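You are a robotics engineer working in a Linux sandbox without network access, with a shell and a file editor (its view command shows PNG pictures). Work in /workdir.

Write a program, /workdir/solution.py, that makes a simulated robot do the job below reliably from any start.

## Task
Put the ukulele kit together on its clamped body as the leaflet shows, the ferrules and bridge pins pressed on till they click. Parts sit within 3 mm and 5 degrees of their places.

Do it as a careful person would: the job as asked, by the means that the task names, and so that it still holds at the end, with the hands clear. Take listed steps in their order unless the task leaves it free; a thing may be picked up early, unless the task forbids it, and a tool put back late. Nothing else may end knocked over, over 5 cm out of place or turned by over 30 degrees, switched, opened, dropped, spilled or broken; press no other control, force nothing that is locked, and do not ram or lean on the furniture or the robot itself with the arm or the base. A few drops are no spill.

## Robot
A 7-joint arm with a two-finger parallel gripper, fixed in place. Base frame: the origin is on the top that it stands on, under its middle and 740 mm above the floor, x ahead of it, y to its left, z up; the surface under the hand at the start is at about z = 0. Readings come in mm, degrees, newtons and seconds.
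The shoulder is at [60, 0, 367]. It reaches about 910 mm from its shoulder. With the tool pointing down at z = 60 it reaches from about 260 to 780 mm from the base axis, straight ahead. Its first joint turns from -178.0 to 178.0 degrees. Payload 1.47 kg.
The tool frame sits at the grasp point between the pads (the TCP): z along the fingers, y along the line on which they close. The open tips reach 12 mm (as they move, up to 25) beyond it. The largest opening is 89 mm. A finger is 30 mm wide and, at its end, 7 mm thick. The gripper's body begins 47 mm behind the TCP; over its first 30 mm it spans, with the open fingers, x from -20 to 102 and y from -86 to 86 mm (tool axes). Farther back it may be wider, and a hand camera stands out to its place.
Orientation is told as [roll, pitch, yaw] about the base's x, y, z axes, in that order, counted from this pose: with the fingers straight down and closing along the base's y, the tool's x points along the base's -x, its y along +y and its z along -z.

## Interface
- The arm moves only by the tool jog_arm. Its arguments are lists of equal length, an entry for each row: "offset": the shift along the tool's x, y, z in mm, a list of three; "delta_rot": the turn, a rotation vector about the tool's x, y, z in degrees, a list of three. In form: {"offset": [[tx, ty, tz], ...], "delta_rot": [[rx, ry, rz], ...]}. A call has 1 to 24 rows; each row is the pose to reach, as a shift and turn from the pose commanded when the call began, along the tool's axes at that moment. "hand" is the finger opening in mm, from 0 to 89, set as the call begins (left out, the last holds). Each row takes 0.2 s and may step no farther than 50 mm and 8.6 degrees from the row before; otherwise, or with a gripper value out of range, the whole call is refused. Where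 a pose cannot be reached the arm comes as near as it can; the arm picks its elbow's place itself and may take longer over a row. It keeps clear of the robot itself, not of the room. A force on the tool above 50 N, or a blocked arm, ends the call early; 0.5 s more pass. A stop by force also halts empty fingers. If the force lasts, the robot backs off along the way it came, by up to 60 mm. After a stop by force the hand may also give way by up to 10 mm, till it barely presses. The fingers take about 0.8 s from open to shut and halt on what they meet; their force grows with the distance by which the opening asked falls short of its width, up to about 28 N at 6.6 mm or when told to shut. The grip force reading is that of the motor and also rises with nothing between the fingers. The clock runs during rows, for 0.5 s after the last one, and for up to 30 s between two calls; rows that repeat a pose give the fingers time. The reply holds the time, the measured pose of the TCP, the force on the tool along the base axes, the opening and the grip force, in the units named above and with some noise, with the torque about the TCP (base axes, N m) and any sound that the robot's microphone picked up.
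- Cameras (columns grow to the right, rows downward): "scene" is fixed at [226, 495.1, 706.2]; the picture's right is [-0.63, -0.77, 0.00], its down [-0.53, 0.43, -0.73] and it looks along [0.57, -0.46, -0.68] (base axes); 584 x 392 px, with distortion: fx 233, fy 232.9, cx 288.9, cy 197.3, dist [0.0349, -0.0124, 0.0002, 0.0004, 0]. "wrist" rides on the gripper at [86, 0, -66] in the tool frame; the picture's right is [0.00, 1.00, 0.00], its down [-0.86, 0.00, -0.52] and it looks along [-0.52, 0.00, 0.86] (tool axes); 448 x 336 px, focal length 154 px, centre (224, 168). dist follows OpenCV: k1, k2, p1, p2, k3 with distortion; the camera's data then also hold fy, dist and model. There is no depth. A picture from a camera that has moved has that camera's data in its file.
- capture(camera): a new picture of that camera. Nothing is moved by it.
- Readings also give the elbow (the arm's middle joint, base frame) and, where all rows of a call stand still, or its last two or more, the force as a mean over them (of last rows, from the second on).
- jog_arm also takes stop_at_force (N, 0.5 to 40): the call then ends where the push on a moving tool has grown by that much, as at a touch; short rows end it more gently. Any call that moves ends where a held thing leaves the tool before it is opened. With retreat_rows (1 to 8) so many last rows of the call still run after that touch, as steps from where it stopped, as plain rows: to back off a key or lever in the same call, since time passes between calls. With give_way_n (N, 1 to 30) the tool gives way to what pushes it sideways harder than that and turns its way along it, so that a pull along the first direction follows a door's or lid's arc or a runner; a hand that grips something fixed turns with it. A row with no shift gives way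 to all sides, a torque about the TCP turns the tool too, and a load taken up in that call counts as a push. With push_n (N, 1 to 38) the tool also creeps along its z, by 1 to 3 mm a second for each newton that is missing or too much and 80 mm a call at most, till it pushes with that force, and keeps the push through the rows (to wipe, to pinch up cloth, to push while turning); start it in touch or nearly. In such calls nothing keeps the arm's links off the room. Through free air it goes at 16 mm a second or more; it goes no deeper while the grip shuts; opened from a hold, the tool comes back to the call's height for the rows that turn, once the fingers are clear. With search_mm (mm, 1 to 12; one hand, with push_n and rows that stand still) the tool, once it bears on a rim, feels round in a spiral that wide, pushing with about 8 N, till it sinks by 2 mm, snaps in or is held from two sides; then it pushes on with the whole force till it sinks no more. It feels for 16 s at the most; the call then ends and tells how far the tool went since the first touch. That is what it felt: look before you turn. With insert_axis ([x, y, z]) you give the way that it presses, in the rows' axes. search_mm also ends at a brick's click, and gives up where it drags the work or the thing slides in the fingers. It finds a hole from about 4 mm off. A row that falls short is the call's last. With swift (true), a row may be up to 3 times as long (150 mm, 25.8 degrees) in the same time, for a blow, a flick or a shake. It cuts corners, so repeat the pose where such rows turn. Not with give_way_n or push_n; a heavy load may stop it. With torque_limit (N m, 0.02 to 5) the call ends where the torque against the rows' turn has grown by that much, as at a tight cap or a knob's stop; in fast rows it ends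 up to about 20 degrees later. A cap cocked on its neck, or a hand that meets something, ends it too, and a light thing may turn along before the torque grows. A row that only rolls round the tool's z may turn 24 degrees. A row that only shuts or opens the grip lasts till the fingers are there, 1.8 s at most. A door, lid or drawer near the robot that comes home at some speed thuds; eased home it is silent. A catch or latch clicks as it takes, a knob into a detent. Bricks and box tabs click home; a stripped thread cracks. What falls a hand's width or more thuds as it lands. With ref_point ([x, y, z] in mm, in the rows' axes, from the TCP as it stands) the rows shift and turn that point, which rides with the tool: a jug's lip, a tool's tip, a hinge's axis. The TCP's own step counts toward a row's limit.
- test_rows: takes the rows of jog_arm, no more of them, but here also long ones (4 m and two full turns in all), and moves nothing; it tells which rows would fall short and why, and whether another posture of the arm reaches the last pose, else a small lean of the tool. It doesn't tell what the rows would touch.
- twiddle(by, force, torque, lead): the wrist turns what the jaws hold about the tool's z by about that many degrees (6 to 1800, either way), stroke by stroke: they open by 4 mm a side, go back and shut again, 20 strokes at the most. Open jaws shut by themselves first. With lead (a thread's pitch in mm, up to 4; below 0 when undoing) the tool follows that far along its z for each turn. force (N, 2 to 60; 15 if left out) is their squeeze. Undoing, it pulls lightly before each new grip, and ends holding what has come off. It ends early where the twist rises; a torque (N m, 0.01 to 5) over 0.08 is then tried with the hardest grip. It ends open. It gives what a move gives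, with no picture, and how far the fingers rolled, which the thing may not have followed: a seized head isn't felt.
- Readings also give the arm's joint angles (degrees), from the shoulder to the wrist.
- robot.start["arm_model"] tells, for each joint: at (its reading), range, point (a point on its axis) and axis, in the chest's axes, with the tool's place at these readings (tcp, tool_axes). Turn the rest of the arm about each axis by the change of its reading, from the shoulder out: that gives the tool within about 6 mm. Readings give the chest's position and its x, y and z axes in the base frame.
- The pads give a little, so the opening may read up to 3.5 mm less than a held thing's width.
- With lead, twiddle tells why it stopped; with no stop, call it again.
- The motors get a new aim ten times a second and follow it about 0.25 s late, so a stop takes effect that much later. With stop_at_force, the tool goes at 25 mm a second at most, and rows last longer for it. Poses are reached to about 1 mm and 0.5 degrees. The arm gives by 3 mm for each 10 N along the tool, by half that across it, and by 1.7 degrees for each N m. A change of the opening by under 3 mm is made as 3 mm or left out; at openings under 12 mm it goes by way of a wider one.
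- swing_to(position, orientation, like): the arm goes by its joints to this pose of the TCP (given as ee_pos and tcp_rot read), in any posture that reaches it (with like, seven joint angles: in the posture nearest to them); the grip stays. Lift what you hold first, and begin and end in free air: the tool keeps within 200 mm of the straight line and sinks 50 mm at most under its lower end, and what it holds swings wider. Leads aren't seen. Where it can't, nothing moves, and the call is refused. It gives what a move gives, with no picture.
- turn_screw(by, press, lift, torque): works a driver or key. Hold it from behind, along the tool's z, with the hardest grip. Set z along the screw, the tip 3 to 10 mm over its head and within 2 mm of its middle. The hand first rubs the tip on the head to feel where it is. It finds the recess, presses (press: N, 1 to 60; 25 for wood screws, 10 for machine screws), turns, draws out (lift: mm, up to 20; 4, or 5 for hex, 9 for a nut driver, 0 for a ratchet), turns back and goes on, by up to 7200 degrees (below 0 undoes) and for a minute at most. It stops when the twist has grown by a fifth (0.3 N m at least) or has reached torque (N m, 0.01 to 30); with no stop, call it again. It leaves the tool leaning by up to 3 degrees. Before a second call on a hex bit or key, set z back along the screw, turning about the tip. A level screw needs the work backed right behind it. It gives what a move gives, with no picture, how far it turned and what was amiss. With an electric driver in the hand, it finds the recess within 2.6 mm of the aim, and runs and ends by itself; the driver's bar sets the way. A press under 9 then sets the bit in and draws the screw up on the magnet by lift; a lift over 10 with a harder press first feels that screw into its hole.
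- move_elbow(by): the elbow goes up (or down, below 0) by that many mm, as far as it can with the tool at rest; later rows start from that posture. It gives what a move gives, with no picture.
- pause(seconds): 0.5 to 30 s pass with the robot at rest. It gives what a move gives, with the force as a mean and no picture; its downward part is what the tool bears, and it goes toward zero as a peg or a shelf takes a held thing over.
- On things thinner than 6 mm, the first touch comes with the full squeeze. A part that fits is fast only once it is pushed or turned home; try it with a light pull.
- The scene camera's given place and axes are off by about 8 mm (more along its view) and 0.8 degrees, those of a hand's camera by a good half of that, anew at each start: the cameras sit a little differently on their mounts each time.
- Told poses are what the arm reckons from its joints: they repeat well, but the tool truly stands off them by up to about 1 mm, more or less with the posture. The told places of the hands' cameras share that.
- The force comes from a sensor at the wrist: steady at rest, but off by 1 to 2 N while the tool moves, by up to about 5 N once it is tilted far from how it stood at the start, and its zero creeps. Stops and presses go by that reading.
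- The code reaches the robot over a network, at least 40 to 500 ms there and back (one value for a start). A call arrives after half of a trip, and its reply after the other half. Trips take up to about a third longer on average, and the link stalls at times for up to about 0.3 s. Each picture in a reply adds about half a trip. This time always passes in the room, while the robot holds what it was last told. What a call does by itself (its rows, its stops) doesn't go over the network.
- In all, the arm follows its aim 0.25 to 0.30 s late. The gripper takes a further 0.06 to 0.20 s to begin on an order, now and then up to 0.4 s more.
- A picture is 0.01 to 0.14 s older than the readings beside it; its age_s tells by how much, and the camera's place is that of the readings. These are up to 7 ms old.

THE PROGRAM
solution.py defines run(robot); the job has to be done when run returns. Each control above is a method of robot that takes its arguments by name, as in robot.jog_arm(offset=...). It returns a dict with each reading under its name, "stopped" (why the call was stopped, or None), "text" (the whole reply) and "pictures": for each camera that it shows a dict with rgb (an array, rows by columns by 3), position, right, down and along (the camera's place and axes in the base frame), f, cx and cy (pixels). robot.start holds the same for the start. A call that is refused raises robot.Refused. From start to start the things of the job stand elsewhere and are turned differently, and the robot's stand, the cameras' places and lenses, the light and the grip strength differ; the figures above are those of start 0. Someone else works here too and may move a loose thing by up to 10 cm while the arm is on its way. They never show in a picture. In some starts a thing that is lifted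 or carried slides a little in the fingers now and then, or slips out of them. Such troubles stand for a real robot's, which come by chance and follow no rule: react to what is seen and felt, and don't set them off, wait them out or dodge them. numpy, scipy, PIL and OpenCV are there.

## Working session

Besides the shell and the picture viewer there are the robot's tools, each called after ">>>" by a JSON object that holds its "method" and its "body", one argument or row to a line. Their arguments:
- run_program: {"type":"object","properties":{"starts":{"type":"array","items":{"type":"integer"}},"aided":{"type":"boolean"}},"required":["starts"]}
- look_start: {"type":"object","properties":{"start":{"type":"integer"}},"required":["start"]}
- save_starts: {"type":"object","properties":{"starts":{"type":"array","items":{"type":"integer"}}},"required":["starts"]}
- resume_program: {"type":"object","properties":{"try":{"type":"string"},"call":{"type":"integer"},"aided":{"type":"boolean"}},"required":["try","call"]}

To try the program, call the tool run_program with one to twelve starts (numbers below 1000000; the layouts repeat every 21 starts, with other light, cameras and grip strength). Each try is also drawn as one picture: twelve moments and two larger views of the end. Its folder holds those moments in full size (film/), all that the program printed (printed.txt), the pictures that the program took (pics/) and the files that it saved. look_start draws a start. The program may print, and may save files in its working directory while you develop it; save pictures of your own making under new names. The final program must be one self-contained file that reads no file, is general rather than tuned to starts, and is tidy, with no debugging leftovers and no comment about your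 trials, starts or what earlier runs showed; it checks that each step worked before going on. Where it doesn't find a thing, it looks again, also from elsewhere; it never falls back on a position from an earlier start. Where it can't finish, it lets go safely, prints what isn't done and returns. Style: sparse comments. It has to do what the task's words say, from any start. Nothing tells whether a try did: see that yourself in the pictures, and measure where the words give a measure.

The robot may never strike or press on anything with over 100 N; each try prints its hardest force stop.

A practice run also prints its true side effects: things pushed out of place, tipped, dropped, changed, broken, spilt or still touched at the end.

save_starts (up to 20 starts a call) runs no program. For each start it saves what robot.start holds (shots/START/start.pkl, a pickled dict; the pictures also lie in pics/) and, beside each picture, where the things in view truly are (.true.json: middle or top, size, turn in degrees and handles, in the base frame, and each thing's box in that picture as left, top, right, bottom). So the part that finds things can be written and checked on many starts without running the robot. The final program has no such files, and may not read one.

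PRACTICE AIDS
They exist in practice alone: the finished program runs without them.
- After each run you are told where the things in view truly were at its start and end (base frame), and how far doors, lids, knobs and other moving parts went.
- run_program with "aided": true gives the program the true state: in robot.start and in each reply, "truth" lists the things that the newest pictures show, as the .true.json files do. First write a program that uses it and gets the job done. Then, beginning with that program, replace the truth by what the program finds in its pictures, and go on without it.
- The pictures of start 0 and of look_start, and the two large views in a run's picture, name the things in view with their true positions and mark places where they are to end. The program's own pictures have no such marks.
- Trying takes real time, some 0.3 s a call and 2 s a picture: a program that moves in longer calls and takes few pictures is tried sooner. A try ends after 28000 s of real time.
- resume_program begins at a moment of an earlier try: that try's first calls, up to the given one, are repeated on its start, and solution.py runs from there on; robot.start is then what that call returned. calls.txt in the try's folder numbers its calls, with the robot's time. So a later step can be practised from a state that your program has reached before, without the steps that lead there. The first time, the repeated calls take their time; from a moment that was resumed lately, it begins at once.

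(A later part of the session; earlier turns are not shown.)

```bash
cd /workdir && ls && wc -l src/*.py && cat build.sh && cat ed.py && cat src/p1_base.py src/p2_kit.py
```

```text
__pycache__
ba.py
body18.pkl
build.sh
dev_survey.py
dev_tail.py
e1.py
ed.py
exp1.py
exp2.py
exp3.py
exp4.py
f1.py
f2.py
f3.py
jig0.pkl
kin.py
lg.sh
lib0.py
lib1.py
meas.py
mont.py
neck18.pkl
off.py
ol.py
pics
res.pkl
runs
sc.py
shots
solution.py
src
src_old1
src_old2
start0
t1.py
t2.py
t3.py
t4.py
t5.py
t6.py
t7.py
t8.py
t9.py
t_hand.py
t_lathe.py
v
vis.py
  158 src/p1_base.py
  295 src/p2_kit.py
   28 src/p2b_steps.py
  269 src/p3_vision.py
  341 src/p4_arm.py
  262 src/p5_job.py
  492 src/p6_job.py
 1845 total
cd /workdir
FILES="src/p1_base.py src/p2_kit.py src/p2b_steps.py src/p3_vision.py src/p4_arm.py src/p5_job.py src/p6_job.py"
if [ "$1" = final ]; then cat $FILES | grep -v '#DEV' > solution.py
else cat $FILES dev_tail.py > solution.py; echo "ONLY = [${1}]" >> solution.py; echo "${2}" >> solution.py; fi
python3 -m py_compile solution.py && wc -l solution.py
def sub(f, a, b):
    f='/workdir/src/'+f+'.py'; s=open(f).read(); assert s.count(a)==1, (f, s.count(a), a); open(f,'w').write(s.replace(a,b))
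def cut(f, a, b, new):
    f='/workdir/src/'+f+'.py'; s=open(f).read(); assert s.count(a)==1,(f,a,s.count(a)); i=s.index(a); j=s.index(b,i+1) if b else len(s); open(f,'w').write(s[:i]+new+s[j:])
"""Assembles the soprano ukulele kit in the leaflet's order.

Lengths are in mm and angles in degrees. A pose is a 4 x 4 matrix. Every part has its origin on its
top face. The body's origin is the middle of the sound hole, with x towards the tail.
"""
import functools
import itertools
import math
from collections import namedtuple

import cv2
import numpy as np
from scipy.interpolate import CubicSpline
from scipy.ndimage import gaussian_filter1d, map_coordinates
from scipy.spatial.transform import Rotation

X, Y, Z = np.eye(3)


class Trouble(Exception):
    """A step cannot go on as planned."""


class Dropped(Trouble):
    """The held part has left the fingers."""


class Moved(Trouble):
    """A thing is not where it was believed to be."""


class Missing(Trouble):
    """A search has found nothing."""


class Unreachable(Trouble):
    """The arm finds no way to a pose."""


# ---------------------------------------------------------------- poses

def at(x=0.0, y=0.0, z=0.0, yaw=0.0):
    pose = turn(Z * yaw)
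    pose[:3, 3] = x, y, z
    return pose


def turn(rotvec):
    pose = np.eye(4)
    pose[:3, :3] = cv2.Rodrigues(np.radians(np.asarray(rotvec, float)))[0]
    return pose


def twist(six):
    return at(*six[:3]) @ turn(six[3:6])


def inv(pose):
    out = np.eye(4)
    out[:3, :3] = pose[:3, :3].T
    out[:3, 3] = -pose[:3, 3] @ pose[:3, :3]
    return out


def apply(pose, points):
    return np.asarray(points, float) @ pose[:3, :3].T + pose[:3, 3]


def rotvec_of(pose):
    return Rotation.from_matrix(pose[:3, :3]).as_rotvec(degrees=True)


def yaw_of(pose):
    return np.degrees(np.arctan2(pose[1, 0] - pose[0, 1], pose[0, 0] + pose[1, 1]))


def tilt_of(pose):
    return np.degrees(np.arccos(np.clip(pose[2, 2], -1, 1)))


def levelled(pose):
    return at(*pose[:3, 3], yaw_of(pose))


def level_about(pose, point):
    return at(*apply(pose, point), yaw_of(pose)) @ at(*-np.array(point, float))


def gap(a, b):
    """Distance and angle between two poses."""
    step = inv(a) @ b
    return np.linalg.norm(step[:3, 3]), np.linalg.norm(rotvec_of(step))


def wrap(angle):
    return (angle + 180) % 360 - 180


def unit(v):
    return v / np.maximum(np.linalg.norm(v, axis=-1, keepdims=True), 1e-9)


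def ramp(value, low, high):
    return np.clip((value - low) / (high - low), 0, 1)


Box = namedtuple("Box", "pose half")


def box(x, y, z, pose=np.eye(4)):
    spans = np.array([x, y, z], float)
    return Box(pose @ at(*spans.mean(1)), np.abs(spans[:, 1] - spans[:, 0]) / 2)


def moved(pose, boxes):
    return [Box(pose @ b.pose, b.half) for b in boxes]


def box_distance(boxes, points):
    """Signed distance from each point to the nearest box."""
    nearest = np.full(len(points), np.inf)
    for b in boxes:
        out = np.abs((points - b.pose[:3, 3]) @ b.pose[:3, :3]) - b.half
        nearest = np.minimum(nearest, np.linalg.norm(np.maximum(out, 0), axis=1) + np.minimum(out.max(1), 0))
    return nearest


def hidden_by(boxes, eye, points):
    hidden = np.zeros(len(points), bool)
    for b in boxes:
        start = apply(inv(b.pose), eye)
        way = apply(inv(b.pose), points) - start + 1e-9
        near, far = (-b.half - start) / way, (b.half - start) / way
        enter, leave = np.minimum(near, far).max(1), np.maximum(near, far).min(1)
        hidden |= (enter < leave) & (enter < 1) & (leave > 0)
    return hidden


# ---------------------------------------------------------------- the gripper

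DOWN = turn(Y * 180)


def tip_depth(opening):
    """How far the fingertips reach beyond the TCP."""
    return np.interp(opening, [0, 8, 20, 30, 40, 60, 75, 89], [24.7, 25.2, 25.5, 25.2, 24.3, 21.0, 17.2, 12.3])


def hand_boxes(opening, grow=0.0):
    tip, half = tip_depth(opening), opening / 2
    boxes = [box((-21, 21), (-52, 52), (-77, -47))]
    for side in (1, -1):
        boxes += [box((-15, 15), (side * half, side * (half + 7)), (tip - 22, tip)),
                  box((-15, 15), (side * half, side * (half + 14)), (tip - 40, tip - 22)),
                  box((-15, 15), (side * half, side * (half + 27)), (tip - 50, tip - 40)),
                  box((-13, 13), (side * half, side * (half + 38)), (tip - 80, tip - 50))]
    return [Box(b.pose, b.half + grow) for b in boxes]


# ---------------------------------------------------------------- edge models of the kit

EITHER, DARKER, LIGHTER = 0, 1, -1
# An edge sample lies between a face and a wall. It shows where just one of them is turned to the
# camera; a rim shows whenever its face does. A radius makes it the flank of a cylinder.
EDGE = np.dtype([("point", float, 3), ("along", float, 3), ("face", float, 3), ("wall", float, 3),
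                 ("beyond", int), ("rim", bool), ("radius", float)])


def edges(point, along, wall, face=Z, beyond=EITHER, rim=False, radius=0.0):
    out = np.zeros(len(point), EDGE)
    for name, value in zip(EDGE.names, (point, along, face, wall, beyond, rim, radius)):
        out[name] = value
    return out


def join(*groups):
    return np.concatenate(groups)


def mirrored(*groups):
    half = join(*groups)
    other = half.copy()
    for name in ("point", "along", "face", "wall"):
        other[name][:, 1] *= -1
    return join(half, other)


def placed(pose, group):
    out = group.copy()
    out["point"] = apply(pose, group["point"])
    for name in ("along", "face", "wall"):
        out[name] = group[name] @ pose[:3, :3].T
    return out


def line(a, b, step):
    a, b = np.array(a, float), np.array(b, float)
    length = np.linalg.norm(b - a)
    end = min(0.3, 1.5 / length)
    return a + np.outer(np.linspace(end, 1 - end, max(2, int(length / step))), b - a)


def path(corners, z=0.0, step=3.0, **kind):
    """Level edges with the part on their left."""
    out = []
    for a, b in zip(corners, corners[1:]):
        along = unit(np.array([b[0] - a[0], b[1] - a[1], 0.0]))
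        out.append(edges(line((*a, z), (*b, z), step), along, np.cross(along, Z), **kind))
    return join(*out)


def oblong(x0, x1, half):
    return [(x0, -half), (x1, -half), (x1, half), (x0, half), (x0, -half)]


def disc(radius, count=24):
    angle = np.linspace(0, 2 * np.pi, count + 1)
    return radius * np.c_[np.cos(angle), np.sin(angle)]


def ring(x, y, z, radius, count, inward=False, **kind):
    out = np.c_[disc(1, count)[:-1], np.zeros(count)]
    return edges(out * radius + (x, y, z), np.cross(Z, out), -out if inward else out, **kind)


def hole(x, y, z, radius, count=12):
    return ring(x, y, z, radius, count, inward=True, beyond=DARKER, rim=True)


def flanks(x, y, heights, radius, **kind):
    points = [(x, y, z) for z in heights]
    return join(*(edges(points, Z, X, radius=side * radius, **kind) for side in (1, -1)))


def peg(x, y, heights, radius, count=12, **kind):
    low, high = heights
    return join(ring(x, y, high, radius, count, **kind), ring(x, y, low, radius, count, face=-Z, **kind),
                flanks(x, y, np.linspace(low, high, 6)[1:-1], radius, **kind))


def lathe(profile, count=16):
    """The outline of a turned part; its (radius, z) profile runs from the top down."""
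    profile = np.array(profile, float)
    normals = unit(np.diff(profile, axis=0))[:, ::-1] * (-1, 1)
    out = np.c_[disc(1, count)[:-1], np.zeros(count)]
    groups = [edges(out * r + Z * z, np.cross(Z, out), out * b[0] + Z * b[1], face=out * a[0] + Z * a[1])
              for (r, z), a, b in zip(profile[1:-1], normals, normals[1:])]
    for a, b, normal in zip(profile, profile[1:], normals):
        if normal[0] > 0.95:
            groups += [flanks(0, 0, [z], r) for r, z in np.linspace(a, b, int((a[1] - b[1]) / 1.5) + 2)[1:-1]]
    return join(*groups)


def block(half_x, half_y, height, step, **kind):
    corners = oblong(-half_x, half_x, half_y)
    uprights = [edges(line((x, y, 0), (x, y, -height), step), Z, np.sign(y) * Y, face=np.sign(x) * X, **kind)
                for x, y in corners[:4]]
    return join(path(corners, 0, step, **kind), path(corners, -height, step, face=-Z, **kind), *uprights)


def body_outline():
    """Half of the soundboard's outline, from the tail to the mortise."""
    angles = [0, 8, 16, 25, 33, 41, 50, 60, 72, 85, 100, 115, 128, 138, 146, 153, 160, 167, 174, 180]
    radii = [117.4, 118.2, 119.9, 121.8, 121.5, 118.1, 110.0, 97.7, 79.8, 64.0, 55.6, 56.9, 68.3, 91.9,
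             109.1, 117.2, 120.0, 120.1, 119.4, 118.9]
    angle = np.arange(0.5, 174, 1.5)
    radius = CubicSpline(angles, radii, bc_type="clamped")(angle)
    return np.c_[47 + radius * np.cos(np.radians(angle)), radius * np.sin(np.radians(angle))]


def both_sides(half):
    return np.r_[half, np.array(half)[::-1] * (1, -1)]


def body_edges():
    points = np.pad(body_outline(), ((0, 0), (0, 1)))
    along = unit(np.gradient(points, axis=0))
    return mirrored(edges(points, along, np.cross(along, Z), beyond=DARKER, rim=True))


def body_boxes():
    corners = body_outline()[np.r_[0:115:7, 115]]
    boxes = [box((-71, 163), (-18, 18), (-66, 0)), box((-62, 155), (-49, 49), (-66, 0)),
             box((68, 140), (-66, 66), (-66, 0))]
    for side, (a, b) in itertools.product((1, -1), zip(corners, corners[1:])):
        frame = at(a[0], side * a[1], 0, side * np.degrees(np.arctan2(*(b - a)[::-1])))
        boxes.append(box((0, np.linalg.norm(b - a)), (-side, side * 30), (-66, 0), frame))
    return boxes


# ---------------------------------------------------------------- the parts

# The pads meet the part at x, y and reach depth below its top. The camera is on the side of yaw, and the
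# pads' middle lies aside of the part in that direction. A lean tips the camera up; with two leans, the
# part is taken at the first and let go at the second, so that it tips over.
Grip = namedtuple("Grip", "x y depth yaw width aside cost leans", defaults=(0, 0, None))
# outline is the footprint for the coarse search and lies_at the height of the origin in the kit.
# The part is the same again after a turn of symmetry. Spare grips only serve to move it to a better place.
Part = namedtuple("Part", "name edges outline tone lies_at boxes symmetry grips spare swing",
                  defaults=(360, (), (), None))
# A fallen part swings upright about its pivot between the pads, while its contact point bears on the
# soundboard's edge, or that far below it. The hand starts out leaning over the body by one of the leans.
Swing = namedtuple("Swing", "pivot contact below leans", defaults=(0, (0,)))
ALL_ROUND = range(0, 360, 30)


def both_ways(x, y, depth, yaw, width, cost=0):
    return [Grip(x, y, depth, yaw + half, width, 0, cost) for half in (0, 180)]


MORTISE = mirrored(path([(-72.5, 7.42), (-55.02, 11.46), (-55.02, 0)], step=2, beyond=DARKER, rim=True))
SOUND_HOLE = hole(0, 0, 0, 22.9, 40)
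BODY_DOWELS = join(*(flanks(107.1, y, np.arange(1, 6, 0.7), 2.5) for y in (34, -34)))
BODY = Part("body", join(body_edges(), MORTISE, SOUND_HOLE), both_sides(body_outline()), "spruce", 65.7, body_boxes())
JIG = [box((-70, 177), (-91, 91), (-66, -56.7)), box((-375, -70), (-40, 40), (-66, -56.7)),
       box((8, 42), (-87, 87), (-66, -35)), box((-372, -350), (-32, 32), (-66, -18))]

POSTS = [(x, y) for x in (-263.6, -221.5) for y in (17.1, -17.1)]
HEAD_TOP, POST_TOP = -7.0, 8.2
HEAD_HALF = [(-185, 19), (-197.3, 28), (-287.5, 31), (-296.5, 23), (-296.5, 0)]
HEAD = join(mirrored(path(HEAD_HALF, HEAD_TOP, 2.5)),
            *(ring(x, y, POST_TOP, 2.25, 10, beyond=DARKER, rim=True) for x, y in POSTS))
SHAFT = join(mirrored(path([(0, 21.5), (-178, 17.4)])),
             *(peg(x, 0, (0, 3), 2.45, 16, beyond=DARKER) for x in (-26.3, -126.3)))
HEEL = mirrored(path([(17, 0), (17, 11), (0, 7), (0, 21.5)], step=2))
NECK = Part("neck", join(HEAD, SHAFT, HEEL), both_sides([(17, 11), (0, 7), (0, 21.5), (-178, 17.4)] + HEAD_HALF),
            "mahogany", 46.1,
            [box((0, 17), (-11, 11), (-40, 0)), box((-30, 0), (-21, 21), (-40, 0)),
             box((-185, -30), (-19, 19), (-20, 0)), box((-297, -185), (-30, 30), (-20, HEAD_TOP)),
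             *(box((x - 3, x + 14), (y * 1.7, y * 3), (-30, -11)) for x, y in POSTS),
             *(box((x - 2.5, x + 2.5), (y - 2.5, y + 2.5), (HEAD_TOP, POST_TOP)) for x, y in POSTS)],
            360, [Grip(-105, 0, 12, 0, 38.7), Grip(-105, 0, 12, 180, 38.7, cost=6)])

BOARD_CORNERS = [(-104.5, -17.5), (104.5, -22.4), (104.5, 22.4), (-104.5, 17.5), (-104.5, -17.5)]
BOARD_HOLES = join(hole(-58.6, 0, 0, 2.65, 16), hole(41.4, 0, 0, 2.65, 16))
FRETS = join(*(path([(x + 0.7 * side, -15 * side), (x + 0.7 * side, 15 * side)], 0.9, 6, beyond=DARKER, rim=True)
               for x in 240.5 - 345 * 2 ** (-np.arange(1, 16) / 12) for side in (1, -1)))
FRETBOARD = Part("fretboard", join(path(BOARD_CORNERS), BOARD_HOLES, FRETS), BOARD_CORNERS, "rosewood", 16.6,
                 [box((-104, 104), (-21, 21), (-4.5, 0))], 360, both_ways(-8.6, 0, 3.7, 0, 40),
                 both_ways(-55, 0, 3.7, 0, 37.5) + both_ways(55, 0, 3.7, 0, 42.5))

PIN_HOLES = [(7.0, y) for y in (21, 7, -7, -21)]
SLOT = path(oblong(-9.35, -5.6, 27.5)[::-1], step=2.5, beyond=DARKER, rim=True)
BRIDGE = Part("bridge", join(path(oblong(-15, 15, 42)), hole(0, 34, 0, 2.77), hole(0, -34, 0, 2.77), SLOT,
                             *(hole(x, y, 0, 2.2, 10) for x, y in PIN_HOLES)),
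              oblong(-15, 15, 42), "rosewood", 9.0, [box((-15, 15), (-42, 42), (-9, 0))],
              360, both_ways(0, 0, 7.5, 90, 29.5) + both_ways(0, 0, 7.5, 0, 84, 3),
              both_ways(0, 33, 7.5, 90, 29.5) + both_ways(0, -33, 7.5, 90, 29.5))

ROSETTE = Part("rosette", join(ring(0, 0, 0, 26.85, 60), ring(0, 0, -5, 26.85, 60, face=-Z)), disc(27), "maple",
               11.6, [box((-25, 25), (-10, 10), (-11.6, 0), at(yaw=yaw)) for yaw in range(0, 180, 45)],
               30, both_ways(0, 0, 4, 0, 53.8))

NUT = Part("nut", block(2.95, 17.45, 10.2, 1.5), oblong(-2.95, 2.95, 17.45), "bone", 10.2,
           [box((-3, 3), (-17.5, 17.5), (-10.2, 0))], 180, both_ways(0, 0, 4.5, 90, 5.9),
           both_ways(0, 12, 6, 90, 5.9) + both_ways(0, 0, 6, 0, 34.9))
SADDLE = Part("saddle", block(1.5, 26.9, 12, 1.5), oblong(-1.5, 1.5, 26.9), "bone", 12.0,
              [box((-1.5, 1.5), (-27, 27), (-12, 0))], 180,
              [Grip(0, 0, 5.3, 0, 53.8, -7), Grip(0, 0, 5.3, 180, 53.8, 7), *both_ways(0, 0, 5.3, 0, 53.8, 2)],
              both_ways(0, 0, 7, 90, 3) + both_ways(0, 23, 6, 90, 3))
FERRULE_SHELL = join(lathe([(0, 0), (5.3, 0), (5.95, -1.2), (5.95, -7.5)], 20), lathe([(6.8, -8), (6.8, -9), (0, -9)], 20))
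FERRULE = Part("ferrule", join(FERRULE_SHELL, hole(0, 0, 0, 3, 16)), disc(6.3), "brass", 9.0,
               [box((-6.2, 6.2), (-6.2, 6.2), (-9, 0))], 15, [Grip(0, 0, 6.8, yaw, 13.2) for yaw in ALL_ROUND])
PIN = Part("bridge pin", join(lathe([(0, 0), (2.9, 0), (4, -1.5), (4, -9)]), hole(0, 0, 0, 1.5, 8),
                              lathe([(2, -13), (2, -17.3), (1.4, -18.3), (0, -18.3)])),
           disc(4.15), "bone", 18.5, [box((-4, 4), (-4, 4), (-9.5, 0)), box((-1.5, 1.5), (-1.5, 1.5), (-18.5, -9.5))],
           15, [Grip(0, 0, 7, 90, 8.3, -8), Grip(0, 0, 7, 270, 8.3, 8)])

INSET = path(oblong(46, 108, 36), 3.3, beyond=LIGHTER)
HOLDER = Part("parts holder", join(path(oblong(-114, 114, 42)), INSET), oblong(-114, 114, 42), "beech", 13.0,
              [box((-114, 114), (-42, 42), (-13, 0)), box((46, 108), (-36, 36), (0, 3.3))])
IN_HOLDER = {"ferrule": [at(x, y, 9.1) for x in (-18, 18) for y in (20, -20)],
             "bridge pin": [at(x, y, 10.3) for x in (-58, -94) for y in (20, -20)],
             "nut": [at(58, 0, 10.2)], "saddle": [at(96, 0, 12)]}
# The neck and the fretboard lie on rests, which stay behind.
RESTS = {"neck": [box((-305, 22), (-25, 25), (-46, -40)), box((-305, -255), (-25, 25), (-40, -18))],
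         "fretboard": [box((-75, 75), (-16, 16), (-16.6, -4.6))]}


def middle_of(part):
    return np.r_[(np.min(part.outline, 0) + np.max(part.outline, 0)) / 2, 0]


def length_of(part):
    return np.ptp(part.outline, axis=0).max()


def depth_of(part):
    return max(np.abs(b.pose[2, :3]) @ b.half - b.pose[2, 3] for b in part.boxes)


def side_lie(part):
    """The upright part's frame as seen from the fallen one's, whose x runs from its top to its foot."""
    return at(z=-np.max(part.outline, 0)[0]) @ turn(Y * -90)


def fallen(part, grips, swing=None):
    thickness, width = np.ptp(part.outline, axis=0)
    height = depth_of(part)
    spare = (both_ways(part.boxes[0].half[2], 0, thickness - 0.4, 0, width)
             + both_ways(height / 2, 0, thickness - 0.4, 90, height, 1))
    return Part(part.name, placed(side_lie(part), part.edges), oblong(0, height, width / 2), part.tone, thickness,
                moved(side_lie(part), part.boxes), 360, grips, spare, swing)


FALLEN = {lie.name: lie for lie in (
    fallen(FERRULE._replace(edges=FERRULE_SHELL),
           [Grip(4.5, 0, 11.8, 180, 13.2, -3, 0, (-16, 34)), Grip(4.5, 0, 11.8, 0, 13.2, 5, 1, (20, -30))]),
    fallen(PIN, [Grip(3.25, 0, 7.9, 180, 8.3, 11.75)], Swing((3, 0, -4.15), (15, 0, 1), 6, (45, 37.5, 30))),
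    fallen(NUT, [Grip(8.6, 0, 4, 0, 34.9, 13.4), Grip(8.6, 0, 4, 180, 34.9, -13.4),
                 *(Grip(5.1, 0, 5.6, yaw, 34.9, -9, 20, (-33, 40)) for yaw in (0, 180))],
           Swing((8.6, 0, -2), (-4.8, 0, -3.9))),
    fallen(SADDLE, [Grip(10, 0, 2.8, 0, 53.8, 13), Grip(10, 0, 2.8, 180, 53.8, -13)],
           Swing((10, 0, -1.4), (-5.6, 0, -1.6))))}
def inverted(part, grips):
    over = at(z=-depth_of(part)) @ turn(X * 180)
    return part._replace(edges=placed(over, part.edges), boxes=moved(over, part.boxes), grips=grips,
                         spare=[grips[0]._replace(aside=0, leans=None)])


UPSIDE_DOWN = {lie.name: lie for lie in (
    inverted(FERRULE._replace(edges=join(FERRULE_SHELL, ring(0, 0, -9, 3, 16, inward=True, face=-Z, beyond=DARKER, rim=True))),
             [Grip(0, 0, 8.3, 0, 13.2, -6, 0, (-28, 38))]),
    inverted(PIN, [Grip(0, 0, 16, 0, 8.3, 8, 0, (0, 40))]))}


def any_grips(part):
    """Grips that will do to move the part to a better place."""
    plain = [grip for grip in part.grips if not grip.leans and part.swing is None]
    return [grip._replace(aside=aside, cost=grip.cost + abs(aside) / 10)
            for grip in [*plain[:2 if part.symmetry < 30 else None], *part.spare] for aside in (0, 11, -11)]


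def body_rims():
    """Frames on the soundboard's edge where it bulges most, with x pointing outwards."""
    points = body_outline()
    along = np.gradient(points, axis=0)
    rims = [(*points[k], np.degrees(np.arctan2(-along[k, 0], along[k, 1]))) for k in np.r_[2:43:4, 90:103:4]]
    return [at(x, side * y, 0, side * yaw) for x, y, yaw in rims for side in (1, -1)]


def tool_for(grip, lean=0.0):
    """The tool's pose in the part's frame, or None if the pads would pass over the part."""
    tool = at(yaw=grip.yaw + 180) @ turn(Y * lean) @ DOWN
    tip = tip_depth(grip.width)
    along = -grip.aside if grip.aside else -np.clip(0.6 * lean, -9, 9)
    tool[:3, 3] = np.array([grip.x, grip.y, 0]) - apply(tool, (along, 0, tip))
    overhang = -apply(tool, [(15, 0, tip), (-15, 0, tip)])[:, 2].min()
    if overhang > 0.65 * grip.depth > 0 or grip.depth <= 0 and overhang > 2.5:
        return None
    return at(z=overhang - grip.depth) @ tool
```

```bash
cd /workdir && cat src/p2b_steps.py src/p4_arm.py
```

```text
# ---------------------------------------------------------------- the leaflet's steps

# The seat is told in the frame of the base, where the socket's edges show it. The part meets the base
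# at entry above the seat, and is in once it is below loose. peek is the tool's shift that bares the
# socket, and rim the one that puts the part beside it. With presses the fingertips push it home.
Step = namedtuple("Step", "name part base seat socket entry loose peek rim presses clicks", defaults=(False,))


def leaflet():
    steps = [Step("neck", NECK, "body", at(-72.6), BODY.edges, 40, 6, (40, 55), None, both_ways(-4, 0, 0, 0, 0))]
    for k, (x, y) in enumerate(POSTS):
        steps.append(Step(f"ferrule {k + 1}", FERRULE, "neck", at(x, y, HEAD_TOP + 9), HEAD, POST_TOP - HEAD_TOP, 7,
                          (-60, 0), (0, 5), [Grip(0, 0, 0, yaw, 9) for yaw in ALL_ROUND], True))
    steps += [
        Step("fretboard", FRETBOARD, "neck", at(-67.7, 0, 4.5), NECK.edges, 4, 2, (0, 50), None,
             both_ways(-8.6, 0, -1.2, 0, 0)),
        Step("nut", NUT, "fretboard", at(-107.7, 0, 5.7), FRETBOARD.edges, 4.5, 2, (-60, 0), (0, 5),
             both_ways(0, 0, 0, 90, 0)),
        Step("rosette", ROSETTE, "body", at(0, 0, 5), BODY.edges, 6.6, 3, (-70, 0), (0, 5), both_ways(0, 0, 0, 0, 0)),
        Step("bridge", BRIDGE, "body", at(107.1, 0, 9), join(BODY.edges, BODY_DOWELS), 8, 3, (0, 40), None,
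             both_ways(0, 0, 0, 90, 0))]
    for k, (x, y) in enumerate(PIN_HOLES):
        steps.append(Step(f"bridge pin {k + 1}", PIN, "bridge", at(x, y, 9.5), BRIDGE.edges, 9, 7.3, (-60, 0), (0, 5),
                          [grip._replace(depth=0, width=0) for grip in PIN.grips], True))
    steps.append(Step("saddle", SADDLE, "bridge", at(-7.47, 0, 6.5), BRIDGE.edges, 5.5, 3, (-60, 0), (6, 0),
                      both_ways(-2, 0, 0, 90, 0)))
    return steps


# ---------------------------------------------------------------- moving

SHOULDER = np.array([60.0, 0.0, 367.0])
OWN_BOXES = [box((-140, 137), (-130, 221), (80, 100)), box((-100, 100), (-100, 100), (0, 80)),
             box((10, 110), (-50, 50), (100, 430)), box((-135, -65), (135, 205), (100, 1200))]
WRIST_BOXES = [box((-34, 34), (-54, 54), (-160, -77)), box((-57, -34), (-20, 20), (-125, -88)),
               box((-15, 15), (-15, 15), (-27, 1), at(86.4, 0, -66.3) @ turn(Y * -31)),
               box((34, 85), (-6, 6), (-115, -80)), box((-42, 42), (-42, 42), (-280, -160))]


def cloud(boxes, step=14.0):
    """Points on the boxes' surfaces."""
    out = []
    for b in boxes:
        axes = [np.linspace(-1, 1, int(min(2 * h / step, 12)) + 2) for h in b.half]
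        grid = np.stack(np.meshgrid(*axes), -1).reshape(-1, 3)
        out.append(apply(b.pose, grid[np.abs(grid).max(1) == 1] * b.half))
    return np.concatenate(out)


@functools.cache
def hand_cloud(opening):
    palm, *fingers = hand_boxes(opening)
    return np.r_[cloud(fingers, 9), cloud([palm] + WRIST_BOXES, 30)]


def polar(pose, near=180.0):
    """Bearing, radius, height, yaw counted from the bearing, and lean of a tool pose."""
    dx, dy, _ = pose[:3, 3] - SHOULDER
    bearing, yaw = np.degrees(np.arctan2(dy, dx)), yaw_of(pose @ DOWN)
    lean = rotvec_of(at(yaw=-yaw) @ pose @ DOWN)
    return np.array([bearing, np.hypot(dx, dy), pose[2, 3], near + wrap(yaw - bearing - near), *lean[:2]])


def unpolar(p):
    return at(*SHOULDER[:2], 0, p[0]) @ at(p[1], 0, p[2], p[3]) @ turn([p[4], p[5], 0]) @ DOWN


def strain(pose):
    """0 for a comfortable tool pose, more towards the limits of the elbow-up arm, infinite beyond them."""
    x, y, z = pose[:3, 3] - 247 * pose[:3, 2] - SHOULDER
    radius = math.hypot(x, y)
    stretch = math.hypot(radius - 76, z)
    if stretch > 644 or radius < 168 or stretch < 140:
        return np.inf
    upper = math.atan2(z, radius - 76) + math.acos(min((298 ** 2 + stretch ** 2 - 351 ** 2) / (596 * stretch), 1))
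    forearm = math.atan2(z - 298 * math.sin(upper), radius - 76 - 298 * math.cos(upper)) - math.radians(12.7)
    # Seen along the tool, the elbow should lie towards the base, or else the wrist flips over.
    reach = 342 * math.cos(forearm) + 76
    bend = np.array([x * reach / radius, y * reach / radius, 342 * math.sin(forearm)]) @ pose[:3, :2]
    across = unit(np.array([-y, x, 0]) @ pose[:3, :2])
    outward = across[::-1] * (-1, 1)
    inward = bend @ outward
    roll = bend + max(40 - inward, 0) * outward
    last_joint = abs(math.degrees(math.atan2(roll[1], roll[0])))
    loads = [(stretch - 615) / 29, (205 - radius) / 37, (85 - inward) / 130]
    return np.inf if max(loads) > 1 else 3 * sum(max(load, 0) for load in loads) + 6 * ramp(last_joint, 135, 180) ** 1.5


def clearance(boxes, points, pose):
    world = apply(pose, points)
    middle = (world.min(0) + world.max(0)) / 2
    reach = np.linalg.norm(world - middle, axis=1).max() + 40
    near = [b for b in boxes if box_distance([b], middle[None])[0] < reach]
    return min(world[:, 2].min(), box_distance(near, world).min())


def straight(a, b, step=40.0):
    change = inv(a) @ b
    shift, rotvec = change[:3, 3], rotvec_of(change)
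    count = int(max(np.linalg.norm(shift) / step, np.linalg.norm(rotvec) / 8)) + 1
    return [a @ twist(np.r_[shift, rotvec] * k / count) for k in range(1, count + 1)]


def arcs(corners):
    """Rows along straight lines in polar space, which keep the last joint within its range."""
    rows = []
    for a, b in zip(corners, corners[1:]):
        d = b - a
        length = np.linalg.norm([np.radians(d[0]) * max(a[1], b[1]), d[1], d[2]])
        angle = max(abs(d[0] + d[3]) + np.hypot(d[4], d[5]), abs(d[0]))
        if length > 0.05 or angle > 0.05:
            count = int(max(length / 42, angle / 8)) + 1
            rows += [unpolar(a + d * k / count) for k in range(1, count + 1)]
    return rows


class Arm:
    def __init__(self, robot):
        self.robot = robot
        self.reading = robot.start
        self.aim = self.pose
        self.correction = np.eye(4)
        self.mounts = [inv(self.pose) @ camera_pose(robot.start["pictures"]["wrist"])]
        self.clicks = 0
        self.grasp = None

    @property
    def pose(self):
        pose = at(*self.reading["ee_pos"])
        pose[:3, :3] = Rotation.from_euler("xyz", self.reading["tcp_rot"], degrees=True).as_matrix()
        return pose @ DOWN

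    @property
    def width(self):
        return self.reading["width"]

    @property
    def force(self):
        return np.array(self.reading["contact_force"])

    @property
    def told_mount(self):
        first = self.mounts[0]
        changes = [np.r_[m[:3, 3], rotvec_of(m)] for m in (inv(first) @ m for m in self.mounts)]
        return first @ twist(np.median(changes, axis=0))

    @property
    def mount(self):
        return self.told_mount @ self.correction

    def listen(self, reading):
        sounds = [line for line in reading.get("text", "").splitlines() if line.startswith("heard")]
        self.clicks += any("snap" in line or "click" in line for line in sounds)
        if sounds or reading.get("stopped") and "as was asked" not in reading["stopped"]: note("  !!", reading.get("time_s"), sounds, (reading.get("stopped") or "")[:70], reading.get("width"), reading.get("ee_pos"))  #DEV
        return reading

    def take(self, reading):
        self.reading = self.listen(reading)
        if reading["stopped"]:
            self.aim = self.pose
        if self.grasp and self.width < 0.6 * self.grasp:
            self.grasp = None
            raise Dropped("it slipped out of the fingers")

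    def arrived(self):
        distance, angle = gap(self.aim, self.pose)
        return distance < 3 and angle < 1.5

    def rows_for(self, poses):
        steps = [inv(self.aim) @ pose for pose in poses]
        return {"offset": [s[:3, 3].round(3).tolist() for s in steps],
                "delta_rot": [rotvec_of(s).round(4).tolist() for s in steps]}

    def send(self, poses, **options):
        try:
            reading = self.robot.jog_arm(**self.rows_for(poses), **options)
        except self.robot.Refused as refusal:
            raise Trouble(f"a move was refused: {refusal}")
        self.aim = poses[-1]
        self.take(reading)

    def jog(self, poses, **options):
        """Runs through the poses; False if the arm was stopped or fell short."""
        while poses:
            count = 20 if any(gap(self.aim, p)[1] > 160 for p in poses[:24]) else 24
            self.send(poses[:count], **options)
            poses = poses[count:]
            if self.reading["stopped"]:
                return False
            if not self.arrived():
                self.wait()
            if not self.arrived():
                note("  !! short", gap(self.aim, self.pose), self.reading["joint angles"], self.force)  #DEV
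                # Out of reach the robot forgets its aim; held back by something, it keeps it.
                if np.linalg.norm(self.force) < 7:
                    self.aim = self.pose
                return False
        return True

    def line(self, goal, step=40.0, **options):
        return self.jog(straight(self.aim, goal, step), **options)

    def shift(self, offset, step=40.0, **options):
        return self.line(at(*offset) @ self.aim, step, **options)

    def nudge(self, goal, step, **options):
        """Moves so that the measured pose, rather than the commanded one, comes to the goal."""
        return self.line(goal @ inv(self.pose) @ self.aim, step, **options)

    def touch(self, depth, force=3.0):
        """Goes down until the hand meets something; False if it does not."""
        self.shift((0, 0, -depth), 0.8, stop_at_force=force)
        return bool(self.reading["stopped"])

    def push(self, force, free):
        """Presses straight down with that force, or until a click, and lets off again.

        The arm yields outwards under load, so the aim leads inwards and follows what side force remains.
        """
        start, clicks, trim = self.pose, self.clicks, np.zeros(3)
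        inward = unit((SHOULDER - start[:3, 3]) * (1, 1, 0))
        first, sunk = self.aim, 0.0
        for _ in range(45):
            felt, travel = self.force - free, start[2, 3] - self.pose[2, 3]
            if felt[2] > force or self.clicks > clicks or travel > 12 or self.reading["stopped"] and sunk:
                break
            sunk += np.clip(0.3 * (force + 1 - felt[2]), 0.6, 1.2 if felt[2] < 14 else 2)
            trim += np.clip(0.2 * felt * (1, 1, 0), -0.6, 0.6)
            lead = 0.53 * max(sunk - travel - 0.5, 0) * (felt[2] > 1.5)
            self.send([at(*(trim + lead * inward - sunk * Z)) @ first] * 3)
            note("    push", sunk, start[2, 3] - self.pose[2, 3], (self.pose - start)[:2, 3], self.force - free, self.width)  #DEV
        self.line(at(z=0.3) @ self.pose, 3)

    def force_along(self, poses):
        """Runs through the poses against a resistance, with the aim leading by as much as the arm yields."""
        for pose in poses:
            for _ in range(3):
                self.send([at(*np.clip((self.aim - self.pose)[:3, 3], -7, 7)) @ pose] * 2)
                note("     ", (self.pose - pose)[:3, 3], self.force, self.width)  #DEV
                if np.linalg.norm((self.pose - pose)[:3, 3]) < 1.1:
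                    break

    def wait(self, seconds=0.5):
        self.take(self.robot.pause(seconds=seconds))

    def fingers(self, opening):
        self.jog([self.aim] * 3, hand=float(opening))
        for _ in range(5):
            before = self.width
            self.wait()
            if abs(self.width - before) < 0.15:
                break

    def here(self):
        return polar(self.aim, 180 - self.reading["joint angles"][6] / 2)

    def can_follow(self, corners):
        poses = []
        for a, b in zip(corners, corners[1:]):
            count = int(max(abs(b[0] - a[0]) / 30, abs(b[0] + b[3] - a[0] - a[3]) / 60)) + 1
            poses += [unpolar(a + (b - a) * k / count) for k in range(1, count + 1)]
        try:
            return "every row is in reach" in self.listen(self.robot.test_rows(**self.rows_for(poses[:24])))["text"]
        except self.robot.Refused:
            return True

    def route(self, goal, boxes, points):
        """The lowest clear way to the goal, as polar corners."""
        a, b = self.here(), polar(goal)
        ends = [clearance(boxes, points, pose) for pose in (self.aim, goal)]
        lowest = min((points @ pose[2, :3]).min() for pose in (self.aim, goal))
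        far = np.linalg.norm(self.aim[:2, 3] - goal[:2, 3]) > 110
        base = max(a[2], b[2], 85 - lowest if far else 0)
        best = -np.inf, None
        slants = (0, 20, 45) if min(a[1], b[1]) < 180 else (0,)
        for rise, detour, slant in itertools.product((0, 25, 60, 110, 170), (None, (230, 660), (330, 330)), slants):
            high = [np.r_[p[0], p[1] + slant * (p[1] < 180), base + rise, p[3:]] for p in (a, b)]
            if detour:
                high[1:1] = [np.r_[p[0], np.clip(p[1], *detour), p[2:4], 0, 0] for p in high]
            corners = [a, *high, b]
            rows = arcs(corners)
            room = min([clearance(boxes, points, pose) for pose in rows] + ends)
            strained = sum(strain(pose) == np.inf for pose in rows[2:-2])
            if room >= min(15, min(ends) - 0.5) and not strained:
                return corners
            if room >= min(2, min(ends) - 5):
                best = max(best, (min(room, 15) - 3 * strained, corners), key=lambda option: option[0])
        if best[1] is None:
            raise Unreachable("there is no clear way")
        return best[1]

    def travel(self, goal, boxes, points):
        shortfalls = 0
        for _ in range(7):
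            rows = arcs(self.route(goal, boxes, points))
            start = polar(self.aim)[0]
            near = [*itertools.takewhile(lambda row: abs(polar(row)[0] - start) < 75, rows)]
            whole = len(near) == len(rows)
            arrived = self.jog(near + [goal] * 3 * whole)
            if self.reading["stopped"]:
                raise Trouble("the hand met something on its way")
            if abs(self.reading["joint angles"][2]) > 35:
                self.straighten(boxes, points)
            elif not arrived:
                shortfalls += 1
            if whole and gap(self.pose, goal)[0] < 3 + shortfalls:
                return
            if shortfalls == 3:
                break
            if shortfalls == 2 or abs(self.reading["joint angles"][2]) > 55:
                self.unwind()
        raise Unreachable("the arm could not get there")

    def straighten(self, boxes, points):
        """Swings the elbow upright again, which drifts aside as the arm goes round."""
        start, joints = self.aim, self.reading["joint angles"]
        rise = next((z for z in (0, 20, 40, 70, 100) if clearance(boxes, points, at(z=z - 25) @ start) > 10), 100)
        if max(abs(joints[2]), abs(joints[4])) > 80:
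            rise = max(rise, 400 - start[2, 3])
        self.shift((0, 0, rise))
        joints, (bearing, _, _, roll, _, _) = self.reading["joint angles"], self.here()
        like = [bearing, joints[1] * np.cos(np.radians(joints[2])), 0, joints[3], 0, joints[5], 180 - roll]
        if not self.swing(self.pose, like):
            self.take(self.robot.move_elbow(by=400))
        note("  straighten", rise, np.round(joints), np.round(self.reading["joint angles"]))  #DEV
        self.aim = self.pose
        self.jog(straight(self.aim, start) + [start] * 2)

    def unwind(self):
        """Rises clear of everything and swings into an easy posture."""
        bearing, radius, height, *_ = self.here()
        self.shift((0, 0, max(200 - height, 0)))
        self.line(unpolar([bearing, np.clip(radius, 330, 520), max(height, 360), *self.here()[3:]]))
        if self.pose[2, 3] > 280:
            self.swing(unpolar([bearing, 400, 380, 180, 0, 0]), [bearing, -15, 0, 124, 0, 71, 0])
        note("  unwind", self.reading["joint angles"], self.pose[:3, 3])  #DEV

    def swing(self, pose, like):
        """Goes to the pose by the joints, into the posture nearest to the given one; False if it cannot."""
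        angles = Rotation.from_matrix((pose @ DOWN)[:3, :3]).as_euler("xyz", degrees=True)
        try:
            self.take(self.robot.swing_to(position=pose[:3, 3].tolist(), orientation=angles.tolist(),
                                          like=[float(angle) for angle in like]))
        except self.robot.Refused:
            return False
        self.aim = self.pose
        return True

    def settle(self, goal, point=(0, 0, 0), within=0.25, hop=8.0):
        """Lands on the goal from above. The joints stick, so each correction needs a run-up."""
        aim = goal
        for _ in range(6):
            if not self.jog(straight(self.aim, at(z=hop) @ aim) + straight(at(z=hop) @ aim, aim, 4) + [aim] * 2):
                return False
            miss = apply(goal, point) - apply(self.pose, point)
            spin = wrap(yaw_of(goal @ DOWN) - yaw_of(self.pose @ DOWN))
            if np.hypot(*miss[:2]) <= within and abs(miss[2]) < 0.7 and abs(spin) < 0.35:
                break
            centre = apply(aim, point)
            aim = at(*(centre + 0.8 * miss), spin * (abs(spin) > 0.25)) @ at(*-centre) @ aim
        return True

    def look(self):
        view = View(self.listen(self.robot.capture(camera="wrist"))["pictures"]["wrist"], self.correction)
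        self.mounts.append(inv(self.pose) @ view.told)
        view.tool = view.told @ inv(self.told_mount)
        view.hand = view.blockers = moved(view.tool, hand_boxes(self.width, 0.8))
        return view
```

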